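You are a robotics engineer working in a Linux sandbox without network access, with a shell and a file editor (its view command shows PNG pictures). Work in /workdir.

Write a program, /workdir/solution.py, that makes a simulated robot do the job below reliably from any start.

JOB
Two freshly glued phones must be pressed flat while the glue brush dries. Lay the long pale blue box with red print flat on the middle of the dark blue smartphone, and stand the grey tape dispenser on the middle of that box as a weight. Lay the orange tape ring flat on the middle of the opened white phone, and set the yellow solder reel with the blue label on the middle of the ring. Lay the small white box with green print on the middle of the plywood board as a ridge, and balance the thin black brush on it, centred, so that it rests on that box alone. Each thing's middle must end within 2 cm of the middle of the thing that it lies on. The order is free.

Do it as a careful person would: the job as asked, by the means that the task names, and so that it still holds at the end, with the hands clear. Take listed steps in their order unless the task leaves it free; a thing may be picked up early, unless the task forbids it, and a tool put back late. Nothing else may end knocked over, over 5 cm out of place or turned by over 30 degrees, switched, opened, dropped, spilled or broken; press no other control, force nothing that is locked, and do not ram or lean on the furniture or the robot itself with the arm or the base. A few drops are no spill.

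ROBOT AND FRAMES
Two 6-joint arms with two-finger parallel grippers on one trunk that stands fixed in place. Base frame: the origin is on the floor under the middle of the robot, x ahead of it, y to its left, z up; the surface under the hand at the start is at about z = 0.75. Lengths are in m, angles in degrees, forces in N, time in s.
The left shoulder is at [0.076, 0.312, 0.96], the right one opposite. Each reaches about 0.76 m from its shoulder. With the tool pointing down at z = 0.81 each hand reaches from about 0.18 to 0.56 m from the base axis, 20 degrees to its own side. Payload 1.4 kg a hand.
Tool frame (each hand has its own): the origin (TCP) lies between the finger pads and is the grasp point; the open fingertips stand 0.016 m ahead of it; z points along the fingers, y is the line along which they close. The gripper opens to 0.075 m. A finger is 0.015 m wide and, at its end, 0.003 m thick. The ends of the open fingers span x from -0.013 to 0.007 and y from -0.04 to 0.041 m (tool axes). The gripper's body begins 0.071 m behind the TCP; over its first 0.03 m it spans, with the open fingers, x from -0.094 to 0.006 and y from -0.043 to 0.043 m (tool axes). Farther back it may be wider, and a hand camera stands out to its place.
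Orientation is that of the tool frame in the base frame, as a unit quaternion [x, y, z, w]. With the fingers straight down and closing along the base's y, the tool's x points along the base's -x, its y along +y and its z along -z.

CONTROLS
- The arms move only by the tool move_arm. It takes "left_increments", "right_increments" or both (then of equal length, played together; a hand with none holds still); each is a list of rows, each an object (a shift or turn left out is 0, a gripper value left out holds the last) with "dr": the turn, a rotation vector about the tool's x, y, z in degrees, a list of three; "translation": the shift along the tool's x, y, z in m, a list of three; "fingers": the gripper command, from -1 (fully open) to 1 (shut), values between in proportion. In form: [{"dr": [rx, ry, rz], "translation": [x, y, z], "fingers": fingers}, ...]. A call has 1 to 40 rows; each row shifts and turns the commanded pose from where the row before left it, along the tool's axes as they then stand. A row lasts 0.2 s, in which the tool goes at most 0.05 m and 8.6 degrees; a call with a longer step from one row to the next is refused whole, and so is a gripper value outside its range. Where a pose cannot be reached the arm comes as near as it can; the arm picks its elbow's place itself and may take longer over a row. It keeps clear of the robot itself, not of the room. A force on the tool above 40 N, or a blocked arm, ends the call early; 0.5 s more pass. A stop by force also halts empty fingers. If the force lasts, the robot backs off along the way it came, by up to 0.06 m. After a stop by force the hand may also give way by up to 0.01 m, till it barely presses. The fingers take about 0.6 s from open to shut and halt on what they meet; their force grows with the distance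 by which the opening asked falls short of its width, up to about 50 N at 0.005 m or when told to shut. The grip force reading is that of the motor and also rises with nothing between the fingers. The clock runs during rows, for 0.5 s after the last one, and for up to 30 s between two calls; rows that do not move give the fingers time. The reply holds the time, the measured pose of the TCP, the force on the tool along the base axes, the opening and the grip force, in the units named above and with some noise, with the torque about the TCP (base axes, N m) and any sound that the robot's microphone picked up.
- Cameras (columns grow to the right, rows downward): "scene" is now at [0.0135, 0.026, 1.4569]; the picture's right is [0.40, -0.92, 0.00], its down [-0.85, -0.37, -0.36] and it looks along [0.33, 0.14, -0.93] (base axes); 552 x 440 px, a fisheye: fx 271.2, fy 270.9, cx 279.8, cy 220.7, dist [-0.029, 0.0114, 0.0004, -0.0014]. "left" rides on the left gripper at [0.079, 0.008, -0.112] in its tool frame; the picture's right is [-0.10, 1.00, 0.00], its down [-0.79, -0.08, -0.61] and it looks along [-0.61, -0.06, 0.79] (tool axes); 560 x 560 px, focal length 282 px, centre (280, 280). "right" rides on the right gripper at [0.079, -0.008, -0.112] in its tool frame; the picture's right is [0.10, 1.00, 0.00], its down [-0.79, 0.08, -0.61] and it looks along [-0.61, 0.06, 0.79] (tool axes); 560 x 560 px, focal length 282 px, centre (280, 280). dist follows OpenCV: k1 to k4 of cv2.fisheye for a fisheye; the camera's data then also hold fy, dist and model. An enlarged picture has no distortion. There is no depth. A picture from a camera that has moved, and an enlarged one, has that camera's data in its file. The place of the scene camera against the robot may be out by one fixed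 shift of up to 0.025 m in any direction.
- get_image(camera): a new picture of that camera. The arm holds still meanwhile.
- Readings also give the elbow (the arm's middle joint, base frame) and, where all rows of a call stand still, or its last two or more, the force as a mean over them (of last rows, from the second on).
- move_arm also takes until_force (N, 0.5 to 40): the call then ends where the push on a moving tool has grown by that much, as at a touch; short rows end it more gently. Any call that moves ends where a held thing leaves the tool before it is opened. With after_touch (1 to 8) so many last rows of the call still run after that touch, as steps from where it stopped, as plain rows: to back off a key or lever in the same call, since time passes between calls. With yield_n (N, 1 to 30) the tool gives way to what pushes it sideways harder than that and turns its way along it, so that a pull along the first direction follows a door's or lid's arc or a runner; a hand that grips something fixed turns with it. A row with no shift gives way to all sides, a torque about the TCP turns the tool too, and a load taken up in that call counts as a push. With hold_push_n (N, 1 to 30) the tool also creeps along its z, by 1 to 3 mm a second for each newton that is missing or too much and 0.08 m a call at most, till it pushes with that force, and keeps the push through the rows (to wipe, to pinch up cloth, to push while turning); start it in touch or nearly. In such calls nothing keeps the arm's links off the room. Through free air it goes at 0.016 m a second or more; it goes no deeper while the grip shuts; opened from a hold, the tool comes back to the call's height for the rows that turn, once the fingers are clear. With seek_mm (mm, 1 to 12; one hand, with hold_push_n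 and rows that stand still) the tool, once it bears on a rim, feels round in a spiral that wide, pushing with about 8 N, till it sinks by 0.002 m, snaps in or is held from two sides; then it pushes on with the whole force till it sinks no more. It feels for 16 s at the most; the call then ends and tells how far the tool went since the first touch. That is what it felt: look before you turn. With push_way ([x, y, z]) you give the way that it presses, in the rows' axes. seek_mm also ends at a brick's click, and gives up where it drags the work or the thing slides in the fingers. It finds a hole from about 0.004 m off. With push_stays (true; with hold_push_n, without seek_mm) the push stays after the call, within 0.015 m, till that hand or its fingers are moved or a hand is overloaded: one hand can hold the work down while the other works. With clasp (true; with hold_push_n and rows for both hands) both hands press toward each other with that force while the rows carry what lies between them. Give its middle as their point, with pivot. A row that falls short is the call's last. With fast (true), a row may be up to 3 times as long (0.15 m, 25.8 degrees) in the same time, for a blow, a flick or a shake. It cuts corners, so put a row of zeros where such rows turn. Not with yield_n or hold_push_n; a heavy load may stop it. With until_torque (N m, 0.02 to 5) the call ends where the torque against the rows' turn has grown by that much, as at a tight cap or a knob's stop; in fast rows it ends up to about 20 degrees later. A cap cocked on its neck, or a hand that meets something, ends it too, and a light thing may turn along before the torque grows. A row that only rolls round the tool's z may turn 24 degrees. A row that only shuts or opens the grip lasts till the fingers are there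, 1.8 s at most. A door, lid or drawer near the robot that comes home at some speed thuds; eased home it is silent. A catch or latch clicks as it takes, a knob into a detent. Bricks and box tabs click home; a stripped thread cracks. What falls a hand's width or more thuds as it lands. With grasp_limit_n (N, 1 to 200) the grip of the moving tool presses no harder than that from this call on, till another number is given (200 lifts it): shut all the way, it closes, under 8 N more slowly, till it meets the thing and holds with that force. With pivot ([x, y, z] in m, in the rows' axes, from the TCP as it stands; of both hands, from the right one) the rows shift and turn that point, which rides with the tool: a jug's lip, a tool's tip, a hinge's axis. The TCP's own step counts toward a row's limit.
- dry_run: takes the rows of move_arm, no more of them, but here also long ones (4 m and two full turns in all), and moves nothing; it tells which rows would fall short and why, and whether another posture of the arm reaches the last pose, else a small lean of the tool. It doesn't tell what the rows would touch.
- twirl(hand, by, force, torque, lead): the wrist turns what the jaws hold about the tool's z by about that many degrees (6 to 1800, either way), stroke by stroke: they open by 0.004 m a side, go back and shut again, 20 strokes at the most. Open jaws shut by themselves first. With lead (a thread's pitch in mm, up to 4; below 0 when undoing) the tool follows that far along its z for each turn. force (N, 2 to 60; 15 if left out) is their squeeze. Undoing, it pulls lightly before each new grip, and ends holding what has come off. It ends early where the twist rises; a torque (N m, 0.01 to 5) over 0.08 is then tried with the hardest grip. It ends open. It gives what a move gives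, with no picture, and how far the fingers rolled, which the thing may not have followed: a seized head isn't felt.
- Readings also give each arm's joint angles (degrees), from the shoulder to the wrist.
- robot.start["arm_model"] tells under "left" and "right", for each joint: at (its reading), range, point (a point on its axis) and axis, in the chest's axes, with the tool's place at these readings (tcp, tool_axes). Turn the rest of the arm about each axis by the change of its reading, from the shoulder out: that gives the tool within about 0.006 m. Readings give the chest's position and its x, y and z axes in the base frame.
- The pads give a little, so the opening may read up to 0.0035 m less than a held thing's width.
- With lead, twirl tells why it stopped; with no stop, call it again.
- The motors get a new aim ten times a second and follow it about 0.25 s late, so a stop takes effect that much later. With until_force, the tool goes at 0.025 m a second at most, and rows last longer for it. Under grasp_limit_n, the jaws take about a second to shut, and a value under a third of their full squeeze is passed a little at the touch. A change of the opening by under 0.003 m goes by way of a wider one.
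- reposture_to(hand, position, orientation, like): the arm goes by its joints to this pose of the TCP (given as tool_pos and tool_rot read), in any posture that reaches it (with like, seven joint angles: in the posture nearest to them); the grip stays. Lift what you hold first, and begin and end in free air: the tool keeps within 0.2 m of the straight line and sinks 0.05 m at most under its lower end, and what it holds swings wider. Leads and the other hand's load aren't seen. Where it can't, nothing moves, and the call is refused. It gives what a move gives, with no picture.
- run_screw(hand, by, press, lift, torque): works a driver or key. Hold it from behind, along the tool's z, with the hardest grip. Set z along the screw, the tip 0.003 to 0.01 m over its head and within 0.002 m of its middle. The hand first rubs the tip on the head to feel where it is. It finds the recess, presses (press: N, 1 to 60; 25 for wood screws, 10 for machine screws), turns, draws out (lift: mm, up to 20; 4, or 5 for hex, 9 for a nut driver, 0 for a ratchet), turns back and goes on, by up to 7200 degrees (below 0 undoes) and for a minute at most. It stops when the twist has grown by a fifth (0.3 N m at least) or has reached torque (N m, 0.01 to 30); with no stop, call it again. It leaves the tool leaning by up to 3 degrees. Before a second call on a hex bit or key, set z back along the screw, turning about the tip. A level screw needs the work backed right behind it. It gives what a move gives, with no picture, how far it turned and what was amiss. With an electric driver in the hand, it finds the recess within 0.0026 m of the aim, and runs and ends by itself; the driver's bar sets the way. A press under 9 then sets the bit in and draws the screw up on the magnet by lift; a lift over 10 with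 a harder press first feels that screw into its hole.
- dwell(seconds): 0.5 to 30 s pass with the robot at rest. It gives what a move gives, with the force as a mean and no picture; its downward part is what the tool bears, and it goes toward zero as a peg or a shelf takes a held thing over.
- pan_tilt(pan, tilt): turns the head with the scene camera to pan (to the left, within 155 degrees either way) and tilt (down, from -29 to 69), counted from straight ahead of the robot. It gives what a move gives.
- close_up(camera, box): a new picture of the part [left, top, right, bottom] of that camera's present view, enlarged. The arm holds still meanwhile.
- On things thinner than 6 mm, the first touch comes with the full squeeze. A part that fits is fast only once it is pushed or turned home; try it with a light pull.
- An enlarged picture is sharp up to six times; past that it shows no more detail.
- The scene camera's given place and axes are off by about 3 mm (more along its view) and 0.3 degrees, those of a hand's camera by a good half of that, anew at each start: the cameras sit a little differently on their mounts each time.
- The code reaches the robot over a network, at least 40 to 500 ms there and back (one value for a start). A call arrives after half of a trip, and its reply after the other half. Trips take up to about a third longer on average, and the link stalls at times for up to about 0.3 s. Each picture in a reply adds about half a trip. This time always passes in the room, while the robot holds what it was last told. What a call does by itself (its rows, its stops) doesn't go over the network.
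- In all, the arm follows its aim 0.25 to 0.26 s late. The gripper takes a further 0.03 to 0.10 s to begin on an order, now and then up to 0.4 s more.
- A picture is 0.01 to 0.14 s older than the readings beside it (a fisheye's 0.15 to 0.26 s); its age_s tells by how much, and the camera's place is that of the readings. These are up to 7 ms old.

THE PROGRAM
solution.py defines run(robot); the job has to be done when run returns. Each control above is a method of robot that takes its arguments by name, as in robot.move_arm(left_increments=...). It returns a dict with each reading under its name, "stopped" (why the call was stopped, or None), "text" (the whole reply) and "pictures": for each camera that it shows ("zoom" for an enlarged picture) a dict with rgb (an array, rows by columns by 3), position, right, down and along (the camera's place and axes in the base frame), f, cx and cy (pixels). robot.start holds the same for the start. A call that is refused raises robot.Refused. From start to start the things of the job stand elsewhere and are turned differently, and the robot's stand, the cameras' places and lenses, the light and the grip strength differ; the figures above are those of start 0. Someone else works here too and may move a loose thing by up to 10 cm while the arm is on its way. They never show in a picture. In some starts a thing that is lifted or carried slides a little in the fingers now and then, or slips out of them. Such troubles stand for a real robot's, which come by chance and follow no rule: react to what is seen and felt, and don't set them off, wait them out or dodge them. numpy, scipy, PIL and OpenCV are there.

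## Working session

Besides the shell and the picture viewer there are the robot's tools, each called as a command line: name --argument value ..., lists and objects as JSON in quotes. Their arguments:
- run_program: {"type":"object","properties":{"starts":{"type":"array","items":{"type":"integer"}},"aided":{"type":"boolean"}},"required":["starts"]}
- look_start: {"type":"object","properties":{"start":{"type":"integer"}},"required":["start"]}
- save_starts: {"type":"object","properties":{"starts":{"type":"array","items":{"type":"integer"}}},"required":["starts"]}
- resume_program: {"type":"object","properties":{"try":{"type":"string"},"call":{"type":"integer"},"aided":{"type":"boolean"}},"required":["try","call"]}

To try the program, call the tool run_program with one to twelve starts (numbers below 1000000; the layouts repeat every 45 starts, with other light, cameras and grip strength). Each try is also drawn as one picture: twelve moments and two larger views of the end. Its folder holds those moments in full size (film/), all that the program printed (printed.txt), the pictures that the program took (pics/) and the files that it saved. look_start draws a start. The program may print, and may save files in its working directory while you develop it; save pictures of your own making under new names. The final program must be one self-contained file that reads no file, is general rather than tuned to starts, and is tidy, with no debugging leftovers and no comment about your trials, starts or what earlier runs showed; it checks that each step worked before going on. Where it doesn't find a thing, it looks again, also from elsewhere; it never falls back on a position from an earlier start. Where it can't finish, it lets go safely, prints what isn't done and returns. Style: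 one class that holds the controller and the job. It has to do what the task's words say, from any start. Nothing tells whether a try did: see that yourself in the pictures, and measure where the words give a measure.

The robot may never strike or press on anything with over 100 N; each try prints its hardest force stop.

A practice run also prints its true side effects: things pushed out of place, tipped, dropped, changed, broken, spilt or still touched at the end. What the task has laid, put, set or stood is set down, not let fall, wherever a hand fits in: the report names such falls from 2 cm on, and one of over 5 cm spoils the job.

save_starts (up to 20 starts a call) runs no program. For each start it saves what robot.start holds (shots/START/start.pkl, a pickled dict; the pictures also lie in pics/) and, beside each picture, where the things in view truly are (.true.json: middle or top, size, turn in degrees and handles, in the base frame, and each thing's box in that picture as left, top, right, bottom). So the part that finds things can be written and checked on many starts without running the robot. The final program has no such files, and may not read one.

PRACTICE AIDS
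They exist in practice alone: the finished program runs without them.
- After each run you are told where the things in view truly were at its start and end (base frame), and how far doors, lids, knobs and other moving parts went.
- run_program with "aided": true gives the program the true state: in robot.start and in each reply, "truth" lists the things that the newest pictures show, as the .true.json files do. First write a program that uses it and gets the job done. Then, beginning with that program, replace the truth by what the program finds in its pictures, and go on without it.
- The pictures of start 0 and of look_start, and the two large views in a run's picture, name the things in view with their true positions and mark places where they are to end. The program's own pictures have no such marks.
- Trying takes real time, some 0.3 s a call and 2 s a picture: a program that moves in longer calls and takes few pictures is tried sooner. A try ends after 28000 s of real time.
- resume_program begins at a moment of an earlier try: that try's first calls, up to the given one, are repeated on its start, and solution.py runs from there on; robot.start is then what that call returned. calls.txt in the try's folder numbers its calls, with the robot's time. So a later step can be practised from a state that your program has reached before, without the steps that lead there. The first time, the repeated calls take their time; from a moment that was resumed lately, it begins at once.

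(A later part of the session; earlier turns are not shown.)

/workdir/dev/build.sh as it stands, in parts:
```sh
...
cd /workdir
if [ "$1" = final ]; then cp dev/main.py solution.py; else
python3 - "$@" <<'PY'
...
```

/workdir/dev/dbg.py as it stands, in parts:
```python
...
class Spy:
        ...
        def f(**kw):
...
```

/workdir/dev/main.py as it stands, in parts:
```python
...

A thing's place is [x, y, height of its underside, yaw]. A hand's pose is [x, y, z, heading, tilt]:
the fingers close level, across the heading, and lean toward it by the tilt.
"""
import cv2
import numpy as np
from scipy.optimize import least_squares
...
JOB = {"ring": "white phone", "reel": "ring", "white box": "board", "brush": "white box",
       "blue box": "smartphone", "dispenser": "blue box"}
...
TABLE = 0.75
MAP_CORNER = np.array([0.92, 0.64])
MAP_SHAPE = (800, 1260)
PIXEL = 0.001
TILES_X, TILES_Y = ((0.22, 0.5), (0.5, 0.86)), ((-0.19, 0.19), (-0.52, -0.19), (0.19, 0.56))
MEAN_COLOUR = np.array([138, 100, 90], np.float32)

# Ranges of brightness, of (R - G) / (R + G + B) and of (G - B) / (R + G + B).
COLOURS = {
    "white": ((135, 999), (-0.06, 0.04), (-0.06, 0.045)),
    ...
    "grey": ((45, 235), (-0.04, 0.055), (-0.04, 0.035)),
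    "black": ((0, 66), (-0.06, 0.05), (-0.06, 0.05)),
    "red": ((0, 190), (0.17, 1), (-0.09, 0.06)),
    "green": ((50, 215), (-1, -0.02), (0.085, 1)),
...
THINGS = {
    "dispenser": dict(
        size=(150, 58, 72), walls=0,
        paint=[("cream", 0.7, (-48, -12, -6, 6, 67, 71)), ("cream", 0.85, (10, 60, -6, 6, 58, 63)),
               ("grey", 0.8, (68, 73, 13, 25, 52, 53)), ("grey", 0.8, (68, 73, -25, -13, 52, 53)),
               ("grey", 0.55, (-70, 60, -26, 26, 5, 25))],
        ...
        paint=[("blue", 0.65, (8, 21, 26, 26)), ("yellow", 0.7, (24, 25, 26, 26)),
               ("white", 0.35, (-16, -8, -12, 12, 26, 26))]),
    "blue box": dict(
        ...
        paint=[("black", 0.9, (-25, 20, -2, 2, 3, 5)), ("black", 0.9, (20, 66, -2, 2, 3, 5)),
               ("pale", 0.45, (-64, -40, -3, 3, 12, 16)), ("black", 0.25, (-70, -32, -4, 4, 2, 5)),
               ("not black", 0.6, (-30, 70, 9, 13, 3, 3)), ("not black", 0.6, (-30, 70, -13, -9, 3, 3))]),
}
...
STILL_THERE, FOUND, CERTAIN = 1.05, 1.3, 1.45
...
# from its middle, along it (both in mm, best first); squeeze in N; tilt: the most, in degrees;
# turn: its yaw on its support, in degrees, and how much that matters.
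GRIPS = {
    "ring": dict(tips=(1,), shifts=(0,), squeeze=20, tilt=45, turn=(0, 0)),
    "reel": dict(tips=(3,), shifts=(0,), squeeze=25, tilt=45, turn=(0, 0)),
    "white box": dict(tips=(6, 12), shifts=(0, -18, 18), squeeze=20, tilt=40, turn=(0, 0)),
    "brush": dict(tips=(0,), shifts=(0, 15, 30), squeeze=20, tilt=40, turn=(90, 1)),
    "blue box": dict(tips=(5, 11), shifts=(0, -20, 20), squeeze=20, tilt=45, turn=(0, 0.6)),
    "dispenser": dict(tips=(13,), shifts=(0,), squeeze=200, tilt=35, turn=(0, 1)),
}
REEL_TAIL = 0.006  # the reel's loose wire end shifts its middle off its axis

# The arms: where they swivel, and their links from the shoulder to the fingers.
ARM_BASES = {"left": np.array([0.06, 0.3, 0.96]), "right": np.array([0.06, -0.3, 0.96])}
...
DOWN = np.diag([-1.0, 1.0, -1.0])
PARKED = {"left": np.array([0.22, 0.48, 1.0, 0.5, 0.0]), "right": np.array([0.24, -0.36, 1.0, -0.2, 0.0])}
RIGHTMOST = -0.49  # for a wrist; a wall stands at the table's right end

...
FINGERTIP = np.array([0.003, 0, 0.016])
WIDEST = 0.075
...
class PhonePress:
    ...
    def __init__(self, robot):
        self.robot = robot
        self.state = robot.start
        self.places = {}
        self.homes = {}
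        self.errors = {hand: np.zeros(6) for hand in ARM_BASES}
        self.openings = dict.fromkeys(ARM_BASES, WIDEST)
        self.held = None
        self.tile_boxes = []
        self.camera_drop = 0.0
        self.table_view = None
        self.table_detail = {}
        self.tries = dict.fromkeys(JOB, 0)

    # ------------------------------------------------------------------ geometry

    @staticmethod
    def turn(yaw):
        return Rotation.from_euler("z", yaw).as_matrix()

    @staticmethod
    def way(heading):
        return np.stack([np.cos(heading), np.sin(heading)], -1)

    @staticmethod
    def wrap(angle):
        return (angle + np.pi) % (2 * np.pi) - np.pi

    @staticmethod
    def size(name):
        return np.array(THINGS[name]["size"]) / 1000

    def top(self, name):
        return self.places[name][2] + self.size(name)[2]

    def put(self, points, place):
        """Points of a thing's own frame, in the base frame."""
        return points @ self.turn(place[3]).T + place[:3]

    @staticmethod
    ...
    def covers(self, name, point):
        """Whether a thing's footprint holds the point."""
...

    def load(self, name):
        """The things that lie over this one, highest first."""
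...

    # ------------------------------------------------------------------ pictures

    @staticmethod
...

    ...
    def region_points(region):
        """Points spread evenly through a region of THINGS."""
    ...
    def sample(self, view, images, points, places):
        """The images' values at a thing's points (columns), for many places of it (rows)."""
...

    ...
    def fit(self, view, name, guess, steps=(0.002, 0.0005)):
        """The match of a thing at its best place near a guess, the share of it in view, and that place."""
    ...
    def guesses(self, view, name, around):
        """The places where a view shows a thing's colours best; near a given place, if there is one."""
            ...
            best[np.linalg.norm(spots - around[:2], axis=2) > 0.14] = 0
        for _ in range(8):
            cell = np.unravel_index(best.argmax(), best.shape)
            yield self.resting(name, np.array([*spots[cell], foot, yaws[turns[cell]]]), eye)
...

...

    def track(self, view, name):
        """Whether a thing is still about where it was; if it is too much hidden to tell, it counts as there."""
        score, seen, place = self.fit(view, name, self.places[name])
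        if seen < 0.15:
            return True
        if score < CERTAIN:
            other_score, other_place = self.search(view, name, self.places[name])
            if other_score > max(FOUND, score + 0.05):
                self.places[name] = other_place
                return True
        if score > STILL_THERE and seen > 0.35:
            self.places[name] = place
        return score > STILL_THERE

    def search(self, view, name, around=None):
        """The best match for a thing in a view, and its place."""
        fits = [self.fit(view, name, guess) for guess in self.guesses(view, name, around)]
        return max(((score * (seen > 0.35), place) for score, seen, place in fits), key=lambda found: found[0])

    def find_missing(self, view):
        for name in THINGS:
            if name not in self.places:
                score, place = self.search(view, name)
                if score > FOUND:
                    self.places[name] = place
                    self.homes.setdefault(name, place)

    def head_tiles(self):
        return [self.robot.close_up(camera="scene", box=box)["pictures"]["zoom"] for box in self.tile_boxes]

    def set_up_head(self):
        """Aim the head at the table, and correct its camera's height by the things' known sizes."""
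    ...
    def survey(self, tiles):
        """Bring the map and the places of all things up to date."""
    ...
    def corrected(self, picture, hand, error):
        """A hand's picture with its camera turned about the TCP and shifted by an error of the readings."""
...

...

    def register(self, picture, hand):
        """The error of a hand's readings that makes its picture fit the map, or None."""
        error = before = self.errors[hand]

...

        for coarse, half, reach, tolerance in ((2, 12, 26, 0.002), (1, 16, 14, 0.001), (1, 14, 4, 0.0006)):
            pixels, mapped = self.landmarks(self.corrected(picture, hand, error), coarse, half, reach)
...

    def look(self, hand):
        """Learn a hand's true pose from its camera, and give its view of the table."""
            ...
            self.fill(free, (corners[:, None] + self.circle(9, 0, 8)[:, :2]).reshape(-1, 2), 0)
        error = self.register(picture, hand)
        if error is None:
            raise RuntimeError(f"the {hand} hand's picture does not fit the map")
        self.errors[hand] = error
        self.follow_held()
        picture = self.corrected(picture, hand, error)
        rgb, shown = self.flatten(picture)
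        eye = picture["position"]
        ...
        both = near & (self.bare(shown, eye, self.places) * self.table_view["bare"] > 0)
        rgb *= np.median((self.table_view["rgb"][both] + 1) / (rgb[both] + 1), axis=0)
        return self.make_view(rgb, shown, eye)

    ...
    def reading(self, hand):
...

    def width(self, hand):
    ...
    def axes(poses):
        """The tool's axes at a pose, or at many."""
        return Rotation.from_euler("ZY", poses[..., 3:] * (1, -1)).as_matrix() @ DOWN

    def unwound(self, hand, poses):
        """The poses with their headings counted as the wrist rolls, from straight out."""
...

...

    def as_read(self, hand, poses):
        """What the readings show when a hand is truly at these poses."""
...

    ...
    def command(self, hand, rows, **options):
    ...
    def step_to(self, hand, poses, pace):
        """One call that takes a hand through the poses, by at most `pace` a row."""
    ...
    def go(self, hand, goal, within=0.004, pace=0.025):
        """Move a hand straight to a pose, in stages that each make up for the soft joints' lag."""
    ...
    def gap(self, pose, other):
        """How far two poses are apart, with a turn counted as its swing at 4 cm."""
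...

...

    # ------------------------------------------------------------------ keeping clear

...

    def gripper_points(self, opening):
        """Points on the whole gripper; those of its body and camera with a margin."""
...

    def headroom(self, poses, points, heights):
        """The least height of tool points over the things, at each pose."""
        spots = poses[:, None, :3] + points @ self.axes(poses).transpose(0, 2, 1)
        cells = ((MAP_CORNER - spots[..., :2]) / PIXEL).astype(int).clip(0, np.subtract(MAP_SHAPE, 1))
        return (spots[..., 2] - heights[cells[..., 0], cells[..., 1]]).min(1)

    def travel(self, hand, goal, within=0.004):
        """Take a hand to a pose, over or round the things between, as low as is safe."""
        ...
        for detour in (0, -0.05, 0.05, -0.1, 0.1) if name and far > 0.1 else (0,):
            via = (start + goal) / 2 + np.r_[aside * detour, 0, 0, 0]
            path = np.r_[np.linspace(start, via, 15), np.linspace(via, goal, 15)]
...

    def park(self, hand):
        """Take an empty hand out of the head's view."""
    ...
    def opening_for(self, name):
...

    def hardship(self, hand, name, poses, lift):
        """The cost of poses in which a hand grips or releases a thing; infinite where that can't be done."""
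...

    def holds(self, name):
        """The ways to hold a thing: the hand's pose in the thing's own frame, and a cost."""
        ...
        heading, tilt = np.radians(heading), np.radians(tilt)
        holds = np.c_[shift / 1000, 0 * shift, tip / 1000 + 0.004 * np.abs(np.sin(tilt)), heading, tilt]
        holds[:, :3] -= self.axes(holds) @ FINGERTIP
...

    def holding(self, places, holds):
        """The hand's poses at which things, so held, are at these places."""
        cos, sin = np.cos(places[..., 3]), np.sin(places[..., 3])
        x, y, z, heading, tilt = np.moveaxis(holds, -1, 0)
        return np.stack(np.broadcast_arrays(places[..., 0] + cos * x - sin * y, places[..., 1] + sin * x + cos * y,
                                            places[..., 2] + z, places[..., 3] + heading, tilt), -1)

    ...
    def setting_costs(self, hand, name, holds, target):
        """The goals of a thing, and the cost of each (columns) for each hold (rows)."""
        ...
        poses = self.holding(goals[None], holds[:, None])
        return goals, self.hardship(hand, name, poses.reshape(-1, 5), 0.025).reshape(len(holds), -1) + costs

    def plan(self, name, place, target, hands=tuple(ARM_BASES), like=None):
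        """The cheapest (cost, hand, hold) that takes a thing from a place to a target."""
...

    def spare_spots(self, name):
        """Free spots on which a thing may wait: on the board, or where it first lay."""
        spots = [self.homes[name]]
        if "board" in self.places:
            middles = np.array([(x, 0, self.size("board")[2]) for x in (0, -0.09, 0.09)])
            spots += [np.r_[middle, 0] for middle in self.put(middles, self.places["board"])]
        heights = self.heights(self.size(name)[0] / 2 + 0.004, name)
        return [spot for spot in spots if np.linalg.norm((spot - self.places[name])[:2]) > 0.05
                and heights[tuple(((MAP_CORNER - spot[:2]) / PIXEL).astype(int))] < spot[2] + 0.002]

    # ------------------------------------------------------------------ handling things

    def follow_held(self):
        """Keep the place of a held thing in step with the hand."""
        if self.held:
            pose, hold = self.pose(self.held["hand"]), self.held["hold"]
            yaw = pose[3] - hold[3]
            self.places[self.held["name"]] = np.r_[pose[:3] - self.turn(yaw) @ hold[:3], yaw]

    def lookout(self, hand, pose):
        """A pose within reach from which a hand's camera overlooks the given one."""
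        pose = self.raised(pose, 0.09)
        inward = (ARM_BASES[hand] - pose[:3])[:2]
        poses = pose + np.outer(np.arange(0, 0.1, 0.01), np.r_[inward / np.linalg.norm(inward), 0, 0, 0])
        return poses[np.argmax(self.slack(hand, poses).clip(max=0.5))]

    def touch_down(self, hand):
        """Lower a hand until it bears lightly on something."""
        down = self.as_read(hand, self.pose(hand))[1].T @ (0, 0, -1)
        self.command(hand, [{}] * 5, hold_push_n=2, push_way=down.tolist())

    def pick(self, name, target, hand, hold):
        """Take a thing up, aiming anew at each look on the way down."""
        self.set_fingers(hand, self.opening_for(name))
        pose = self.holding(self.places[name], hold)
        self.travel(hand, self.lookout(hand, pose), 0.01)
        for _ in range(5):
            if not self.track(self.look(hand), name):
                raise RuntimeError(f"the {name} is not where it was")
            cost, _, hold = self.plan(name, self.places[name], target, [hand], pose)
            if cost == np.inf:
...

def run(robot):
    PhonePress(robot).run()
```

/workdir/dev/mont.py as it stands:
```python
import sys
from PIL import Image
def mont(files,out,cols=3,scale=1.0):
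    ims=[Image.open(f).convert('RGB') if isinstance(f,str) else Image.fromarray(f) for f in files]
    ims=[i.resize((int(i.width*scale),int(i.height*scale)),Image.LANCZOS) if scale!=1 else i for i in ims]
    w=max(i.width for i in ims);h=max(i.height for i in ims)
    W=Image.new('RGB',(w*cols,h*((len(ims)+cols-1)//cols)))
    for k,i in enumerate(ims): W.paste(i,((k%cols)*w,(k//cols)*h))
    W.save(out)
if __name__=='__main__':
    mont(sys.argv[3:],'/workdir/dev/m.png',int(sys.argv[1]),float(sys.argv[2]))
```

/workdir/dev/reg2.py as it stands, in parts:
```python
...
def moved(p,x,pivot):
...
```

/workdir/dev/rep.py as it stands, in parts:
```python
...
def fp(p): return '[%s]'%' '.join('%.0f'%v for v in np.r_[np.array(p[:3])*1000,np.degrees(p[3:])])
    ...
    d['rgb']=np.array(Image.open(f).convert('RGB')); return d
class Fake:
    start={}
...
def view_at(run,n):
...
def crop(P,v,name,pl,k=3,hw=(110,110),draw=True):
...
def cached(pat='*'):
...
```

View /workdir/dev/m.png

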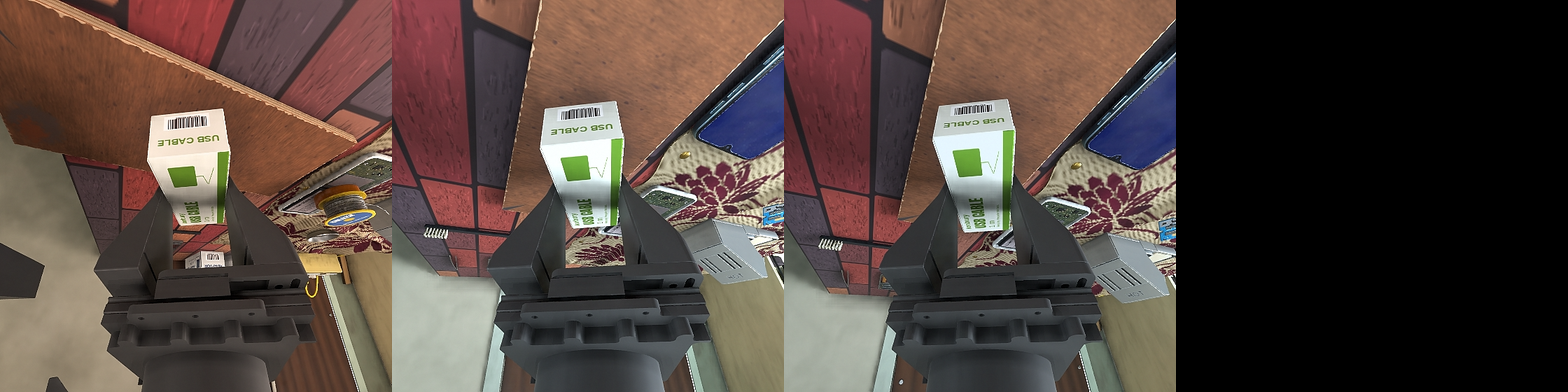

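```bash
cd /workdir && cp dev/main.py dev/main_v1.py && python3 - <<'E'
import re
s=open('dev/main.py').read()
def rep(a,b,n=1):
    global s
    assert s.count(a)==n,(s.count(a),a)
    s=s.replace(a,b)
def between(a,b,new):
    global s
    i=s.index(a); j=s.index(b,i); s=s[:i]+new+s[j:]
rep('''A hand's pose is [x, y, z, heading, tilt]:
the fingers close level, across the heading, and lean toward it by the tilt.''','''A hand's pose is [x, y, z, heading, tilt,
bank]: the fingers close across the heading, lean toward it by the tilt and to its left by the bank.''')
rep('''    "black": ((0, 66), (-0.06, 0.05), (-0.06, 0.05)),
''','''    "black": ((24, 108), (-0.03, 0.03), (-0.035, 0.022)),
    "ivory": ((85, 999), (-0.01, 0.07), (0.022, 0.11)),
''')
rep('''("white", 0.35, (-16, -8, -12, 12, 26, 26))''','''("white", 0.75, (-16, -8, -12, 12, 26, 26))''')
rep('''("pale", 0.45, (-64, -40, -3, 3, 12, 16)), ("black", 0.25, (-70, -32, -4, 4, 2, 5)),
               ("not black", 0.6, (-30, 70, 9, 13, 3, 3)), ("not black", 0.6, (-30, 70, -13, -9, 3, 3))''',
'''("ivory", 0.6, (-64, -36, -3, 3, 12, 16)),
               ("not black", 0.7, (-30, 70, 9, 13, 3, 3)), ("not black", 0.7, (-30, 70, -13, -9, 3, 3))''')
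between('GRIPS = {','# The arms: where','''GRIPS = {
    "ring": dict(tips=(1,), shifts=(0,), squeeze=20, tilt=45, turn=(0, 0), weight=0),
    "reel": dict(tips=(3,), shifts=(0,), squeeze=25, tilt=45, turn=(0, 0), weight=1),
    "white box": dict(tips=(6, 12), shifts=(0, -18, 18), squeeze=20, tilt=40, turn=(0, 0), weight=0),
    "brush": dict(tips=(0,), shifts=(0, 15, 30), squeeze=20, tilt=40, turn=(90, 1), weight=0),
    "blue box": dict(tips=(5, 11), shifts=(0, -20, 20), squeeze=20, tilt=45, turn=(0, 0.6), weight=0),
    "dispenser": dict(tips=(13, 18), shifts=(0,), squeeze=200, tilt=45, turn=(0, 1), weight=6),
}
REEL_TAIL = 0.007  # the reel's loose wire end shifts its middle off its axis

''')
rep('''# turn: its yaw on its support, in degrees, and how much that matters.''','''# turn: its yaw on its support, in degrees, and how much that matters; weight in N.''')
rep('''PARKED = {"left": np.array([0.22, 0.48, 1.0, 0.5, 0.0]), "right": np.array([0.24, -0.36, 1.0, -0.2, 0.0])}''',
'''SAG = 0.002  # how far a stretched arm sinks, and draws in, for each newton that it bears
PARKED = {"left": np.array([0.22, 0.48, 1.0, 0.5, 0, 0]), "right": np.array([0.24, -0.36, 1.0, -0.2, 0, 0])}''')
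rep('''        self.openings = dict.fromkeys(ARM_BASES, WIDEST)
''','''        self.registered = set()
''')
rep('''        self.tries = dict.fromkeys(JOB, 0)
''','''        self.tries = dict.fromkeys(JOB, 0)
        self.placings = dict.fromkeys(JOB, 0)
        self.troubles = (RuntimeError, cv2.error, robot.Refused)
''')
rep('''        for _ in range(8):
            cell =''','''        for _ in range(10):
            cell =''')
between('    def track(','    def find_missing','''    def track(self, view, name):
        """Whether a view shows a thing, or hides too much to tell.

        Its place follows the head's view of the whole thing; any other view must show a clear move.
        """
        known = self.places[name]
        staying, seen, _ = self.fit(view, name, known, (0.0005,))
        score, _, place = self.fit(view, name, known)
        hidden = seen < 0.35
        if hidden:
            staying = score = STILL_THERE
        if score < CERTAIN and not (hidden and view is self.table_view):
            far_score, far_place = self.search(view, name, known)
            if far_score > max(CERTAIN if hidden else FOUND, score + 0.05):
                score, place = far_score, far_place
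        if score > STILL_THERE and (score > staying + 0.25 or view is self.table_view and seen > 0.85):
            self.places[name] = place
        return score >= STILL_THERE

    def search(self, view, name, around=None):
        """The best match for a thing in a view, and its place; less so where it would lie on a stranger."""
        strangers = set(self.places) - {name, JOB.get(name), "board", *(self.load(name) if name in self.places else [])}
        found = []
        for guess in self.guesses(view, name, around):
            score, seen, place = self.fit(view, name, guess)
            astray = place[2] > TABLE + 0.001 and self.carrier(place) in strangers
            found.append((score * (seen > 0.35) - 0.15 * astray, place))
        return max(found, key=lambda pair: pair[0])

''')
rep('''    # ------------------------------------------------------------------ pictures
''','''    def carrier(self, place):
        """The thing on which something in this place lies, or None."""
        return next((name for name in self.places
                     if abs(self.top(name) - place[2]) < 0.002 and self.covers(name, place)), None)

    # ------------------------------------------------------------------ pictures
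''')
rep('''    def register(self, picture, hand):
        """The error of a hand's readings that makes its picture fit the map, or None."""''','''    def register(self, picture, hand, stages):
        """The error of a hand's readings that makes its picture fit the map, or None."""''')
rep('''in ((2, 12, 26, 0.002), (1, 16, 14, 0.001), (1, 14, 4, 0.0006)):''','''in stages:''')
rep('''        error = self.register(picture, hand)
        if error is None:
            raise RuntimeError(f"the {hand} hand's picture does not fit the map")
        self.errors[hand] = error
        self.follow_held()
        picture = self.corrected(picture, hand, error)
''','''        for first in (1, 0) if hand in self.registered else (0, 1):
            error = self.register(picture, hand, STAGES[first:])
            if error is not None:
                self.errors[hand] = error
                self.registered.add(hand)
                break
        if hand not in self.registered:
            raise RuntimeError(f"the {hand} hand's picture does not fit the map")
        self.follow_held()
        picture = self.corrected(picture, hand, self.errors[hand])
''')
rep('''        rgb *= np.median((self.table_view["rgb"][both] + 1) / (rgb[both] + 1), axis=0)
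''','''        if both.any():
            rgb *= np.median((self.table_view["rgb"][both] + 1) / (rgb[both] + 1), axis=0)
''')
rep('''MEAN_COLOUR = np.array([138, 100, 90], np.float32)
''','''MEAN_COLOUR = np.array([138, 100, 90], np.float32)
# Matching a hand's picture with the map: coarseness, half a patch and its reach in pixels, tolerance.
STAGES = ((2, 12, 26, 0.002), (1, 16, 14, 0.001), (1, 14, 4, 0.0006))
''')
rep('''Rotation.from_euler("ZY", poses[..., 3:] * (1, -1)).as_matrix() @ DOWN''','''Rotation.from_euler("ZXY", poses[..., [3, 5, 4]] * (1, 1, -1)).as_matrix() @ DOWN''')
between('    def unwound(','    def as_read','''    @staticmethod
    def outward(hand, poses):
        """The headings from an arm's base to places or poses."""
        return np.arctan2(poses[..., 1] - ARM_BASES[hand][1], poses[..., 0] - ARM_BASES[hand][0])

    def unwound(self, hand, poses):
        """The poses with their headings counted as the wrist rolls, from straight out."""
        out, poses = self.outward(hand, poses), poses.copy()
        poses[..., 3] = out + self.wrap(poses[..., 3] - out)
        return poses

    def pose(self, hand):
        """A hand's true pose."""
        tcp, axes = self.reading(hand)
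        turned = Rotation.from_rotvec(self.errors[hand][:3]) * Rotation.from_matrix(axes @ DOWN)
        heading, bank, nod = turned.as_euler("ZXY")
        return self.unwound(hand, np.r_[tcp + self.errors[hand][3:], heading, -nod, bank])

''')
between('    @staticmethod\n    def raised','    # ------------------------------------------------------------------ keeping clear','''    def moved(self, hand, poses, up=0.0, out=0.0):
        """Poses shifted upward, and outward from an arm's base."""
        poses = poses.copy()
        poses[..., :2] += out * self.way(self.outward(hand, poses))
        poses[..., 2] += up
        return poses

    def set_fingers(self, hand, opening, **options):
        self.command(hand, [{"fingers": 1 - 2 * opening / WIDEST}, {}], **options)

''')
rep('''np.r_[aside * detour, 0, 0, 0]''','''np.r_[aside * detour, 0, 0, 0, 0]''')
between('    def hardship(','    def holds(','''    def laden_slack(self, hand, name, poses, lift):
        """The slack of an arm that takes a thing's weight at these poses and lifts it."""
        sag = SAG * GRIPS[name]["weight"]
        return np.minimum(self.slack(hand, poses), self.slack(hand, self.moved(hand, poses, lift + sag, sag)))

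    def hardship(self, hand, name, poses, lift):
        """The cost of poses in which a hand grips or releases a thing; infinite where that can't be done."""
        slack = self.laden_slack(hand, name, poses, lift)
        costs = np.full(len(poses), np.inf)
        if (slack > 0).any():
            poses = poses[slack > 0]
            room = self.headroom(poses, self.gripper_points(self.opening_for(name)), self.heights(0.002, name))
            roll = self.wrap(poses[:, 3] - self.outward(hand, poses))
            costs[slack > 0] = (2 * (1 - slack[slack > 0].clip(0, 1)) ** 2 + 0.15 * roll ** 2
                                + np.where(room < -0.012, np.inf, -500 * np.minimum(room + 0.001, 0)))
        return costs

''')
rep('''np.abs(np.sin(tilt)), heading, tilt]''','''np.abs(np.sin(tilt)), heading, tilt, 0 * tilt]''')
rep('''        x, y, z, heading, tilt = np.moveaxis(holds, -1, 0)''','''        x, y, z, heading, tilt, bank = np.moveaxis(holds, -1, 0)''')
rep('''places[..., 3] + heading, tilt), -1)''','''places[..., 3] + heading, tilt, bank), -1)''')
rep('''poses.reshape(-1, 5), 0.025)''','''poses.reshape(-1, 6), 0.025)''')
between('    def spare_spots(','def run(robot)','''    def spare_spots(self, name):
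        """Free spots on which a thing may wait: where it first lay, or on the board."""
        spots = [self.homes[name]]
        if "board" in self.places:
            middles = np.array([(x, 0, self.size("board")[2]) for x in (0, -0.09, 0.09)])
            spots += [np.r_[middle, 0] for middle in self.put(middles, self.places["board"])]
        heights = self.heights(self.size(name)[1] / 2 + 0.004, name)
        return [spot for spot in spots if np.linalg.norm((spot - self.places[name])[:2]) > 0.05
                and self.height_at(heights, spot) < spot[2] + 0.002]

    def reach(self, name, place):
        """The most slack with which either hand can take a thing from a place."""
        poses = self.holding(place, self.holds(name)[0])
        return max(self.laden_slack(hand, name, poses, 0.05).max() for hand in ARM_BASES)

    def nearer_spot(self, hand, name):
        """The best spot to which a thing can slide toward an arm without meeting another."""
        place = self.places[name]
        heights = self.heights(self.size(name)[0] / 2 + 0.008, name)
        options = [(0, place)]
        for veer in np.radians(np.arange(-75, 76, 15)):
            for far in np.arange(0.01, 0.15, 0.01):
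                spot = place - np.r_[far * self.way(self.outward(hand, place) + veer), 0, 0]
                if self.height_at(heights, spot) > place[2] + 0.002:
                    break
                left = np.linalg.norm((spot - ARM_BASES[hand])[:2])
                options.append((1 - max(left, EASY_REACH) - 0.1 * far - 0.005 * abs(veer), spot))
        return max(options, key=lambda option: option[0])[1]

    def hook(self, hand, tip):
        """The most upright pose that brings shut fingertips to a far point, with the camera at their side."""
        out = self.outward(hand, tip)
        poses = np.array([(*tip, out - side * np.pi / 2, 0, side * lean)
                          for lean in np.radians(np.arange(20, 59, 2)) for side in (1, -1)])
        poses[:, :3] -= self.axes(poses) @ FINGERTIP
        room = self.headroom(poses, self.gripper_points(0), self.heights(0.005, None))
        slack = self.slack(hand, self.moved(hand, poses, 0.02))
        return poses[np.argmax(slack.clip(max=0.7) - 0.1 * np.abs(poses[:, 5]) + 50 * np.minimum(room + 0.015, 0))]

    # ------------------------------------------------------------------ handling things

    def follow_held(self):
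        """Keep the place of a held thing in step with the hand."""
        if self.held:
            pose, hold = self.pose(self.held["hand"]), self.held["hold"]
            yaw = pose[3] - hold[3]
            self.places[self.held["name"]] = np.r_[pose[:3] - self.turn(yaw) @ hold[:3], yaw]

    def lookout(self, hand, pose):
        """A pose within reach from which a hand's camera overlooks the given one."""
        poses = np.array([self.moved(hand, pose, 0.09, -back) for back in np.arange(0, 0.1, 0.01)])
        return poses[np.argmax(self.slack(hand, poses).clip(max=0.7))]

    def find_again(self, hand, name):
        if not self.track(self.look(hand), name):
            raise RuntimeError(f"the {name} is not where it was")

    def press(self, hand, rows, force):
        """Play rows while a hand presses down; a little inward too, since a pressing arm slides outward."""
        pose = self.pose(hand)
        way = self.as_read(hand, pose)[1].T @ (self.moved(hand, pose, -1, -0.4) - pose)[:3]
        self.command(hand, rows, hold_push_n=force, push_way=(way / np.linalg.norm(way)).tolist())

    def pull(self, name):
        """Draw a thing that lies too far for a grip nearer, with the shut fingertips."""
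        hand = min(ARM_BASES, key=lambda hand: np.linalg.norm((self.places[name] - ARM_BASES[hand])[:2]))
        self.set_fingers(hand, 0, grasp_limit_n=20)
        pose = self.hook(hand, self.places[name][:3] + (0, 0, self.size(name)[2]))
        self.travel(hand, self.lookout(hand, pose), 0.01)
        for _ in range(2):
            self.find_again(hand, name)
            pose = self.hook(hand, self.places[name][:3] + (0, 0, self.size(name)[2]))
            self.travel(hand, self.moved(hand, pose, 0.02), 0.003)
        self.go(hand, pose, 0.002, 0.012)
        if self.gap(self.pose(hand), pose) > 0.012:
            raise RuntimeError(f"the {name} is out of reach")
        self.press(hand, [{}] * 6, 2)
        way = np.r_[(self.nearer_spot(hand, name) - self.places[name])[:2], 0]
        count = int(np.linalg.norm(way) / 0.006) + 1
        step = self.as_read(hand, self.pose(hand))[1].T @ way / count
        self.press(hand, [{"translation": step.tolist()}] * count, 2)
        self.places[name] = self.places[name] + np.r_[way, 0]
        self.go(hand, self.moved(hand, self.pose(hand), 0.04), 0.01, 0.02)

    def pick(self, name, target, hand, hold):
        """Take a thing up, aiming anew at each look on the way down."""
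        grip = GRIPS[name]
        self.set_fingers(hand, self.opening_for(name))
        pose = self.holding(self.places[name], hold)
        self.travel(hand, self.lookout(hand, pose), 0.01)
        for _ in range(5):
            self.find_again(hand, name)
            cost, _, hold = self.plan(name, self.places[name], target, [hand], pose)
            if cost == np.inf:
                raise RuntimeError(f"the {hand} hand cannot take the {name} from where it is")
            pose = self.holding(self.places[name], hold)
            above = self.moved(hand, pose, self.size(name)[2] + 0.018 - grip["tips"][0] / 1000)
            if self.gap(self.pose(hand), above) < 0.007:
                break
            self.travel(hand, above, 0.002)
        else:
            raise RuntimeError(f"the {hand} hand does not come to rest over the {name}")
        self.go(hand, self.moved(hand, pose, 0.002), 0.002, 0.012)
        if grip["tips"][0] < 2:
            self.press(hand, [{}] * 6, 2)
        self.set_fingers(hand, 0, grasp_limit_n=grip["squeeze"])
        if abs(self.width(hand) - self.size(name)[1]) > 0.006:
            raise RuntimeError(f"the fingers did not close on the {name}")
        pose, place = self.pose(hand), self.places[name]
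        ahead = (place - pose[:4])[:2] @ self.way(pose[3])
        heading = pose[3] - place[3] if THINGS[name].get("round") else hold[3]
        self.held = dict(name=name, hand=hand, origin=place,
                         hold=np.r_[-ahead * self.way(heading), pose[2] - place[2], heading, pose[4], 0])
        sag = SAG * grip["weight"]
        self.step_to(hand, self.moved(hand, pose, sag + 0.008, sag)[None], 0.008)
        self.go(hand, self.moved(hand, pose, 0.02), 0.006, 0.012)

    def set_down(self, target):
        """Carry the held thing over its target, aiming anew at each look, and set it down."""
        name, hand, hold = self.held["name"], self.held["hand"], self.held["hold"]
        for looks in range(6):
            goals, costs = self.setting_costs(hand, name, hold[None], target)
            costs = costs[0] + (2 if looks else 0.1) * np.abs(self.wrap(goals[:, 3] - self.places[name][3]))
            if costs.min() == np.inf:
                raise RuntimeError(f"the {hand} hand cannot bring the {name} to its place")
            goal = goals[costs.argmin()]
            pose = self.holding(goal, hold)
            if looks and self.gap(self.pose(hand), self.moved(hand, pose, 0.02)) < 0.008:
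                break
            self.travel(hand, self.moved(hand, pose, 0.02), 0.003)
            if isinstance(target, str):
                self.find_again(hand, target)
            else:
                self.look(hand)
        else:
            raise RuntimeError(f"the {name} does not come to rest over its place")
        self.go(hand, self.moved(hand, pose, 0.005), 0.002, 0.01)
        self.release(goal[2])

    def release(self, level):
        """Lower the held thing until it stands, let go of it and lift the hand clear."""
        name, hand = self.held["name"], self.held["hand"]
        weight = GRIPS[name]["weight"]
        self.press(hand, [{}] * (6 + weight), 2 + weight / 2)
        self.places[name][2] = level
        self.held = None
        self.back_off(hand, name)

    def back_off(self, hand, name):
        self.set_fingers(hand, self.opening_for(name))
        self.go(hand, self.moved(hand, self.pose(hand), self.size(name)[2] + 0.02), 0.012, 0.02)

    def transfer(self, name, targets):
        """Bring a thing to the first of the targets that a hand can serve with ease, or else to the easiest."""
        plans = []
        for target in targets:
            plans.append((*self.plan(name, self.places[name], target), target))
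            if plans[-1][0] < 4:
                break
        cost, hand, hold, target = min(plans, key=lambda plan: plan[0])
        if cost == np.inf:
            raise RuntimeError(f"no hand can bring the {name} to its place")
        self.pick(name, target, hand, hold)
        self.set_down(target)
        self.placings[name] += isinstance(target, str)

    def advance(self, name):
        """One step toward a thing's place: clear it, draw it nearer, pass it to the other hand's side, or place it."""
        if load := self.load(name):
            self.transfer(load[0], self.spare_spots(load[0]))
        elif self.reach(name, self.places[name]) < (0.7 if self.tries[name] < 4 else 0):
            self.pull(name)
        else:
            relays = (spot for spot in self.spare_spots(name) if self.plan(name, spot, JOB[name])[0] < 3)
            self.transfer(name, itertools.chain([JOB[name]], relays))

    def recover(self, name):
        """After a trouble: put back what is still held, open the fingers and lift the hands clear."""
        if self.held and self.width(self.held["hand"]) > self.size(self.held["name"])[1] - 0.006:
            try:
                self.set_down(self.held["origin"])
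            except self.troubles as trouble:
                print(f"Trouble putting the {name} back: {trouble}.")
        self.held = None
        for hand in ARM_BASES:
            if self.gap(self.pose(hand), PARKED[hand]) > 0.05:
                self.back_off(hand, name)

    # ------------------------------------------------------------------ the job

    def miss(self, name):
        """How far a thing's middle is from the middle of its support; infinite unless it lies on it."""
        if name not in self.places or JOB[name] not in self.places or name not in self.load(JOB[name]):
            return np.inf
        middle = self.places[name][:2] + (REEL_TAIL * self.way(self.places[name][3]) if name == "reel" else 0)
        return np.linalg.norm(middle - self.places[JOB[name]][:2])

    def is_done(self, name):
        """Whether a thing is well placed; the bar is higher while another go at it is cheap."""
        cheap = name in self.places and self.placings[name] < 3 and self.tries[name] < 6 and not self.load(name)
        return self.miss(name) < (GRIPS[name]["near"] / 1000 if cheap else 0.016)

    def next_thing(self):
        for name, support in JOB.items():
            ready = name in self.places and support in self.places and (support not in JOB or self.is_done(support))
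            if ready and not self.is_done(name) and self.tries[name] < 8:
                return name
        return None

    def run(self):
        for hand in ARM_BASES:
            self.park(hand)
        self.survey(self.set_up_head())
        while name := self.next_thing():
            self.tries[name] += 1
            try:
                self.advance(name)
            except self.troubles as trouble:
                print(f"Trouble with the {name}: {trouble}.")
                self.recover(name)
            for hand in ARM_BASES:
                self.park(hand)
            self.survey(self.head_tiles())
        undone = [f"the {name} is not on the middle of the {JOB[name]}" for name in JOB if not self.is_done(name)]
        print("Not done: " + "; ".join(undone) + "." if undone else "The job is done.")


''')
rep('''        cells = ((MAP_CORNER - spots[..., :2]) / PIXEL).astype(int).clip(0, np.subtract(MAP_SHAPE, 1))
        return (spots[..., 2] - heights[cells[..., 0], cells[..., 1]]).min(1)''','''        return (spots[..., 2] - self.height_at(heights, spots)).min(1)''')
rep('''    def headroom(''','''    @staticmethod
    def height_at(heights, spots):
        cells = ((MAP_CORNER - spots[..., :2]) / PIXEL).astype(int).clip(0, np.subtract(MAP_SHAPE, 1))
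        return heights[cells[..., 0], cells[..., 1]]

    def headroom(''')
rep('import cv2\n','import itertools\n\nimport cv2\n')
rep('''RIGHTMOST =''','''EASY_REACH = 0.61  # from an arm's base
RIGHTMOST =''')
s=s.replace('weight=0),','weight=0, near=9),').replace('weight=1),','weight=1, near=8),').replace('weight=6),','weight=6, near=13),')
rep('''weight in N.''','''weight in N;
# near: the miss, in mm, beyond which it is worth placing again.''')
open('dev/main.py','w').write(s)
E
sed -i 's/^class Fake:/class Fake:\n    Refused=KeyError/' dev/rep.py
cat > dev/t6.py <<'E'
# finder margins on cached head views
from rep import *
name=sys.argv[1]
for tag,P,v in cached(sys.argv[2] if len(sys.argv)>2 else '*'):
    old=P.places.pop(name,None)
    fits=sorted([P.fit(v,name,g)+(i,) for i,g in enumerate(P.guesses(v,name,None))],key=lambda f:-f[0]*(f[1]>.35))
    b=fits[0]; o=[f for f in fits if np.linalg.norm((f[2]-b[2])[:2])>0.07]
    print(tag,'best %.2f'%b[0],fp(b[2]),'rank',b[3],'vs old',fp(b[2]-old),'| other','%.2f %s'%(o[0][0],fp(o[0][2])) if o else None)
E
python3 dev/t6.py brush
```

```text
007_start0_000 best 1.51 [440 -377 750 0] rank 0 vs old [-0 -1 0 1] | other 1.49 [550 -113 757 270]
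007_start13_000 best 1.47 [472 -404 750 0] rank 0 vs old [-4 0 0 0] | other 1.38 [491 -205 757 88]
007_start4_000 best 1.52 [373 -309 750 1] rank 0 vs old [-125 -244 -7 -270] | other 1.40 [496 -100 757 88]
007_start8_000 best 1.54 [535 -411 750 0] rank 0 vs old [-0 -0 0 0] | other 1.36 [591 -206 757 90]
008_start101_000 best 1.54 [508 -48 757 270] rank 6 vs old [104 209 7 269] | other 1.53 [398 -256 750 1]
008_start102_000 best 1.59 [566 -60 757 271] rank 3 vs old [135 243 7 270] | other 1.43 [427 -304 750 1]
008_start106_000 best 1.43 [331 -294 750 -1] rank 0 vs old [-6 1 0 -1] | other 1.11 [677 280 750 255]
008_start111_000 best 1.52 [537 -103 757 270] rank 5 vs old [71 250 7 270] | other 1.46 [502 -354 750 180]
008_start118_000 best 1.43 [431 -360 750 0] rank 0 vs old [-4 -0 0 0] | other 0.98 [874 393 750 66]
008_start120_000 best 1.57 [500 -221 750 -1] rank 0 vs old [-10 1 0 -1] | other 1.34 [563 -100 757 88]
008_start126_000 best 1.47 [498 -412 750 -1] rank 1 vs old [0 0 0 0] | other 1.34 [554 -199 757 89]
008_start129_000 best 1.54 [471 -303 750 -1] rank 1 vs old [-8 0 0 -1] | other 1.45 [592 -158 757 87]
008_start130_000 best 1.53 [474 -345 750 1] rank 0 vs old [-8 -1 0 1] | other 1.32 [601 -178 757 89]
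008_start131_000 best 1.50 [453 -275 750 0] rank 0 vs old [-4 -0 0 0] | other 1.45 [582 -507 750 86]
008_start92_000 best 1.54 [441 -303 750 -1] rank 1 vs old [-3 0 0 -1] | other 1.33 [554 -209 757 88]
008_start96_000 best 1.55 [452 -381 750 0] rank 0 vs old [-4 -1 0 1] | other 1.35 [510 -209 757 89]
010_start4_012 best 1.55 [373 -309 750 1] rank 0 vs old [-6 -0 0 -1] | other 1.40 [496 -99 757 90]
010_start4_223 best 1.64 [303 49 789 347] rank 0 vs old [-0 1 0 360] | other 1.29 [495 -107 757 88]
011_start136_010 best 1.51 [473 -294 750 0] rank 1 vs old [-8 0 0 0] | other 1.39 [542 -148 757 89]
011_start136_306 best 1.64 [360 28 789 27] rank 8 vs old [2 1 0 -0] | other 1.33 [544 -149 757 86]
011_start137_011 best 1.49 [440 -298 750 1] rank 1 vs old [-4 -1 0 2] | other 1.30 [555 -186 757 89]
011_start137_293 best 1.53 [330 -120 789 107] rank 0 vs old [1 -2 0 -1] | other 1.31 [554 -188 757 89]
011_start138_012 best 1.56 [396 -269 750 0] rank 0 vs old [-4 0 0 1] | other 1.37 [542 -103 757 89]
011_start138_333 best 1.55 [396 -269 750 0] rank 0 vs old [0 0 0 1] | other 1.34 [541 -99 757 87]
011_start140_012 best 1.52 [547 -111 757 270] rank 3 vs old [119 254 7 269] | other 1.49 [425 -365 750 1]
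011_start140_242 best 1.53 [401 2 789 334] rank 0 vs old [-5 2 0 360] | other 1.10 [719 222 750 254]
011_start142_012 best 1.50 [510 -312 750 1] rank 0 vs old [-26 -213 -7 -270] | other 1.31 [536 -134 757 88]
011_start142_299 best 1.50 [509 -312 750 1] rank 0 vs old [-27 -214 -7 -268] | other 1.13 [536 -125 757 89]
011_start144_012 best 1.49 [378 -242 750 1] rank 0 vs old [0 -1 0 2] | other 1.36 [558 -154 757 88]
011_start144_436 best 1.47 [465 1 789 39] rank 0 vs old [-95 116 32 -231] | other 1.36 [558 -146 757 88]
```

```bash
cd /workdir && cat > /tmp/a.py <<'E'
import sys; sys.path.insert(0,'/workdir/dev')
from rep import *
def grain(v):
    l=np.log(v['tones'][0]+15); m=cv2.blur(l,(4,4)); return np.sqrt(np.maximum(cv2.blur(l*l,(4,4))-m*m,0))
def show(tag,P,v,pl):
    g=grain(v); out=[]
    for reg in ((-25,20,-2,2,4,5),(20,66,-2,2,4,5),(-64,-36,-3,3,12,16)):
        t=P.sample(v,(g,*v['tones']),P.region_points(reg),pl[None])
        out.append(' '.join(f%tuple(np.percentile(x,[15,85])) for x,f in zip(t,('%.2f-%.2f','%3d-%3d','%5.2f/%5.2f','%5.2f/%5.2f'))))
    print(tag[-8:],' | '.join(out))
F={'007_start0_000':(550,-113,757,270),'008_start101_000':(508,-48,757,270),'008_start102_000':(566,-60,757,271),'008_start111_000':(502,-354,750,180),'008_start131_000':(582,-507,750,86),'008_start129_000':(592,-158,757,87)}
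T={'007_start4_000':(373,-309,750,1),'011_start142_012':(510,-312,750,1),'011_start142_299':(510,-312,750,1),'011_start144_436':(465,1,789,39)}
cv=lambda p:np.r_[np.array(p[:3])/1000,np.radians(p[3])]
ims=[]
for k,(tag,P,v) in enumerate(cached()):
    pl=cv(T[tag]) if tag in T else P.places['brush']
    if k%2==0 or tag in T: show(tag,P,v,pl)
    if tag in F: show('FALSE',P,v,cv(F[tag])); ims.append(crop(P,v,'brush',cv(F[tag]),2,(100,100),2))
for run,n in (('011_start138',184),('011_start138',189),('011_start144',243),('011_start144',248)):
    P,v=view_at(run,n); pl=P.places['brush']; show('hand',P,v,pl)
mont(ims,'/workdir/dev/m.png',6,0.66)
E
python3 /tmp/a.py
```

```text
art0_000 0.01-0.09  50- 54  0.01/ 0.02 -0.01/ 0.00 | 0.01-0.06  50- 51  0.00/ 0.01 -0.01/ 0.00 | 0.18-0.25  80-158  0.03/ 0.05  0.03/ 0.06
FALSE 0.22-0.36  27- 87  0.01/ 0.03 -0.00/ 0.02 | 0.18-0.34  33- 86  0.01/ 0.02 -0.00/ 0.01 | 0.03-0.11  87-150  0.00/ 0.02 -0.01/ 0.06
art4_000 0.01-0.04  50- 54  0.01/ 0.01 -0.01/-0.01 | 0.01-0.04  52- 54  0.01/ 0.01 -0.02/-0.01 | 0.26-0.32  86-181  0.04/ 0.06  0.03/ 0.05
t101_000 0.01-0.06  55- 56  0.01/ 0.02 -0.01/-0.00 | 0.01-0.05  55- 57  0.01/ 0.02 -0.01/-0.00 | 0.08-0.37  50-162  0.03/ 0.17  0.01/ 0.06
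FALSE 0.16-0.26  41- 97  0.02/ 0.03 -0.01/ 0.01 | 0.12-0.26  48- 83  0.02/ 0.03 -0.00/ 0.01 | 0.04-0.15  89-106  0.01/ 0.02  0.04/ 0.06
FALSE 0.16-0.29  31-101 -0.00/ 0.01 -0.01/ 0.01 | 0.19-0.25  29- 65 -0.00/ 0.00 -0.01/ 0.00 | 0.04-0.11  99-119 -0.01/-0.00  0.04/ 0.05
t106_000 0.01-0.04  49- 50  0.01/ 0.02 -0.01/-0.00 | 0.01-0.04  51- 54  0.02/ 0.02 -0.01/-0.00 | 0.11-0.38  37-142  0.02/ 0.07 -0.00/ 0.05
FALSE 0.01-0.02  54- 56  0.01/ 0.01 -0.01/-0.00 | 0.01-0.03  52- 54  0.01/ 0.02 -0.01/-0.00 | 0.06-0.21 100-154  0.05/ 0.08  0.05/ 0.07
t118_000 0.01-0.09  51- 52  0.02/ 0.03 -0.01/ 0.00 | 0.01-0.10  51- 52  0.02/ 0.03 -0.01/ 0.00 | 0.16-0.39  67-153  0.02/ 0.16  0.03/ 0.08
t126_000 0.01-0.07  53- 55 -0.00/ 0.00 -0.01/ 0.00 | 0.01-0.04  55- 57 -0.00/ 0.01 -0.01/-0.00 | 0.25-0.33  83-172  0.01/ 0.04  0.03/ 0.06
FALSE 0.10-0.30  58-137 -0.01/ 0.04  0.00/ 0.07 | 0.18-0.28  25- 62 -0.00/ 0.03 -0.00/ 0.01 | 0.06-0.12 106-132  0.03/ 0.04  0.08/ 0.09
t130_000 0.01-0.05  52- 54 -0.02/-0.01 -0.01/ 0.00 | 0.01-0.07  53- 55 -0.01/-0.01 -0.01/-0.00 | 0.09-0.29  63-167  0.01/ 0.20  0.02/ 0.07
FALSE 0.03-0.05  96-102  0.01/ 0.02  0.01/ 0.02 | 0.03-0.04  95-103  0.02/ 0.02  0.01/ 0.02 | 0.00-0.37   3-119  0.00/ 0.03  0.00/ 0.02
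rt92_000 0.01-0.08  52- 53 -0.01/ 0.00 -0.01/-0.00 | 0.01-0.06  51- 53 -0.01/-0.00 -0.01/-0.00 | 0.34-0.51  64-176  0.01/ 0.06  0.02/ 0.08
art4_012 0.01-0.05  51- 53  0.01/ 0.01 -0.02/-0.01 | 0.01-0.06  50- 52  0.01/ 0.02 -0.02/-0.01 | 0.07-0.40  47-165  0.04/ 0.25  0.01/ 0.06
t136_010 0.01-0.05  49- 50 -0.01/ 0.00 -0.01/-0.01 | 0.01-0.11  49- 51 -0.01/ 0.00 -0.01/ 0.00 | 0.09-0.33  48-171  0.02/ 0.15  0.03/ 0.06
t137_011 0.01-0.10  53- 55  0.00/ 0.01 -0.00/ 0.00 | 0.01-0.06  52- 54  0.00/ 0.01 -0.00/ 0.00 | 0.35-0.46  66-165  0.01/ 0.06  0.03/ 0.08
t138_012 0.01-0.05  51- 53 -0.00/ 0.00 -0.01/-0.01 | 0.01-0.03  52- 53 -0.00/ 0.00 -0.01/-0.01 | 0.06-0.46  45-185  0.01/ 0.08  0.01/ 0.07
t140_012 0.01-0.07  52- 53  0.00/ 0.01 -0.01/-0.00 | 0.01-0.06  52- 54  0.00/ 0.01 -0.01/-0.00 | 0.07-0.30  57-161  0.02/ 0.21  0.02/ 0.06
t142_012 0.01-0.06  47- 49 -0.01/ 0.00 -0.01/-0.00 | 0.01-0.08  47- 48 -0.01/ 0.00 -0.01/-0.00 | 0.27-0.47  92-190  0.02/ 0.06  0.04/ 0.08
t142_299 0.01-0.06  48- 50 -0.01/-0.00 -0.02/-0.01 | 0.01-0.08  48- 49 -0.01/-0.01 -0.02/-0.01 | 0.27-0.46  91-192  0.01/ 0.05  0.04/ 0.08
t144_012 0.02-0.11  54- 59 -0.01/-0.00 -0.01/-0.00 | 0.01-0.06  53- 55 -0.01/-0.00 -0.01/-0.00 | 0.32-0.41  68-192  0.01/ 0.03  0.03/ 0.07
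t144_436 0.01-0.06  70- 72 -0.01/-0.01 -0.01/-0.00 | 0.01-0.02  67- 70 -0.01/-0.00 -0.01/-0.00 | 0.24-0.39  86-188  0.00/ 0.02  0.03/ 0.06
hand 0.01-0.04  53- 58  0.00/ 0.01 -0.01/ 0.00 | 0.00-0.02  61- 66  0.00/ 0.01 -0.00/ 0.00 | 0.38-0.45  61-178  0.03/ 0.05  0.04/ 0.08
hand 0.01-0.03  58- 68  0.01/ 0.01 -0.01/-0.00 | 0.01-0.01  70- 80  0.01/ 0.01 -0.00/ 0.00 | 0.38-0.49  62-179  0.03/ 0.05  0.04/ 0.08
hand 0.01-0.03  62- 66  0.01/ 0.01 -0.01/ 0.00 | 0.00-0.01  67- 72  0.01/ 0.01 -0.00/ 0.00 | 0.31-0.50  57-167  0.02/ 0.04  0.02/ 0.06
hand 0.01-0.08  61- 71  0.01/ 0.02 -0.00/ 0.00 | 0.01-0.17  54- 75  0.01/ 0.03 -0.00/ 0.01 | 0.39-0.47  57-162  0.03/ 0.04  0.03/ 0.07
```

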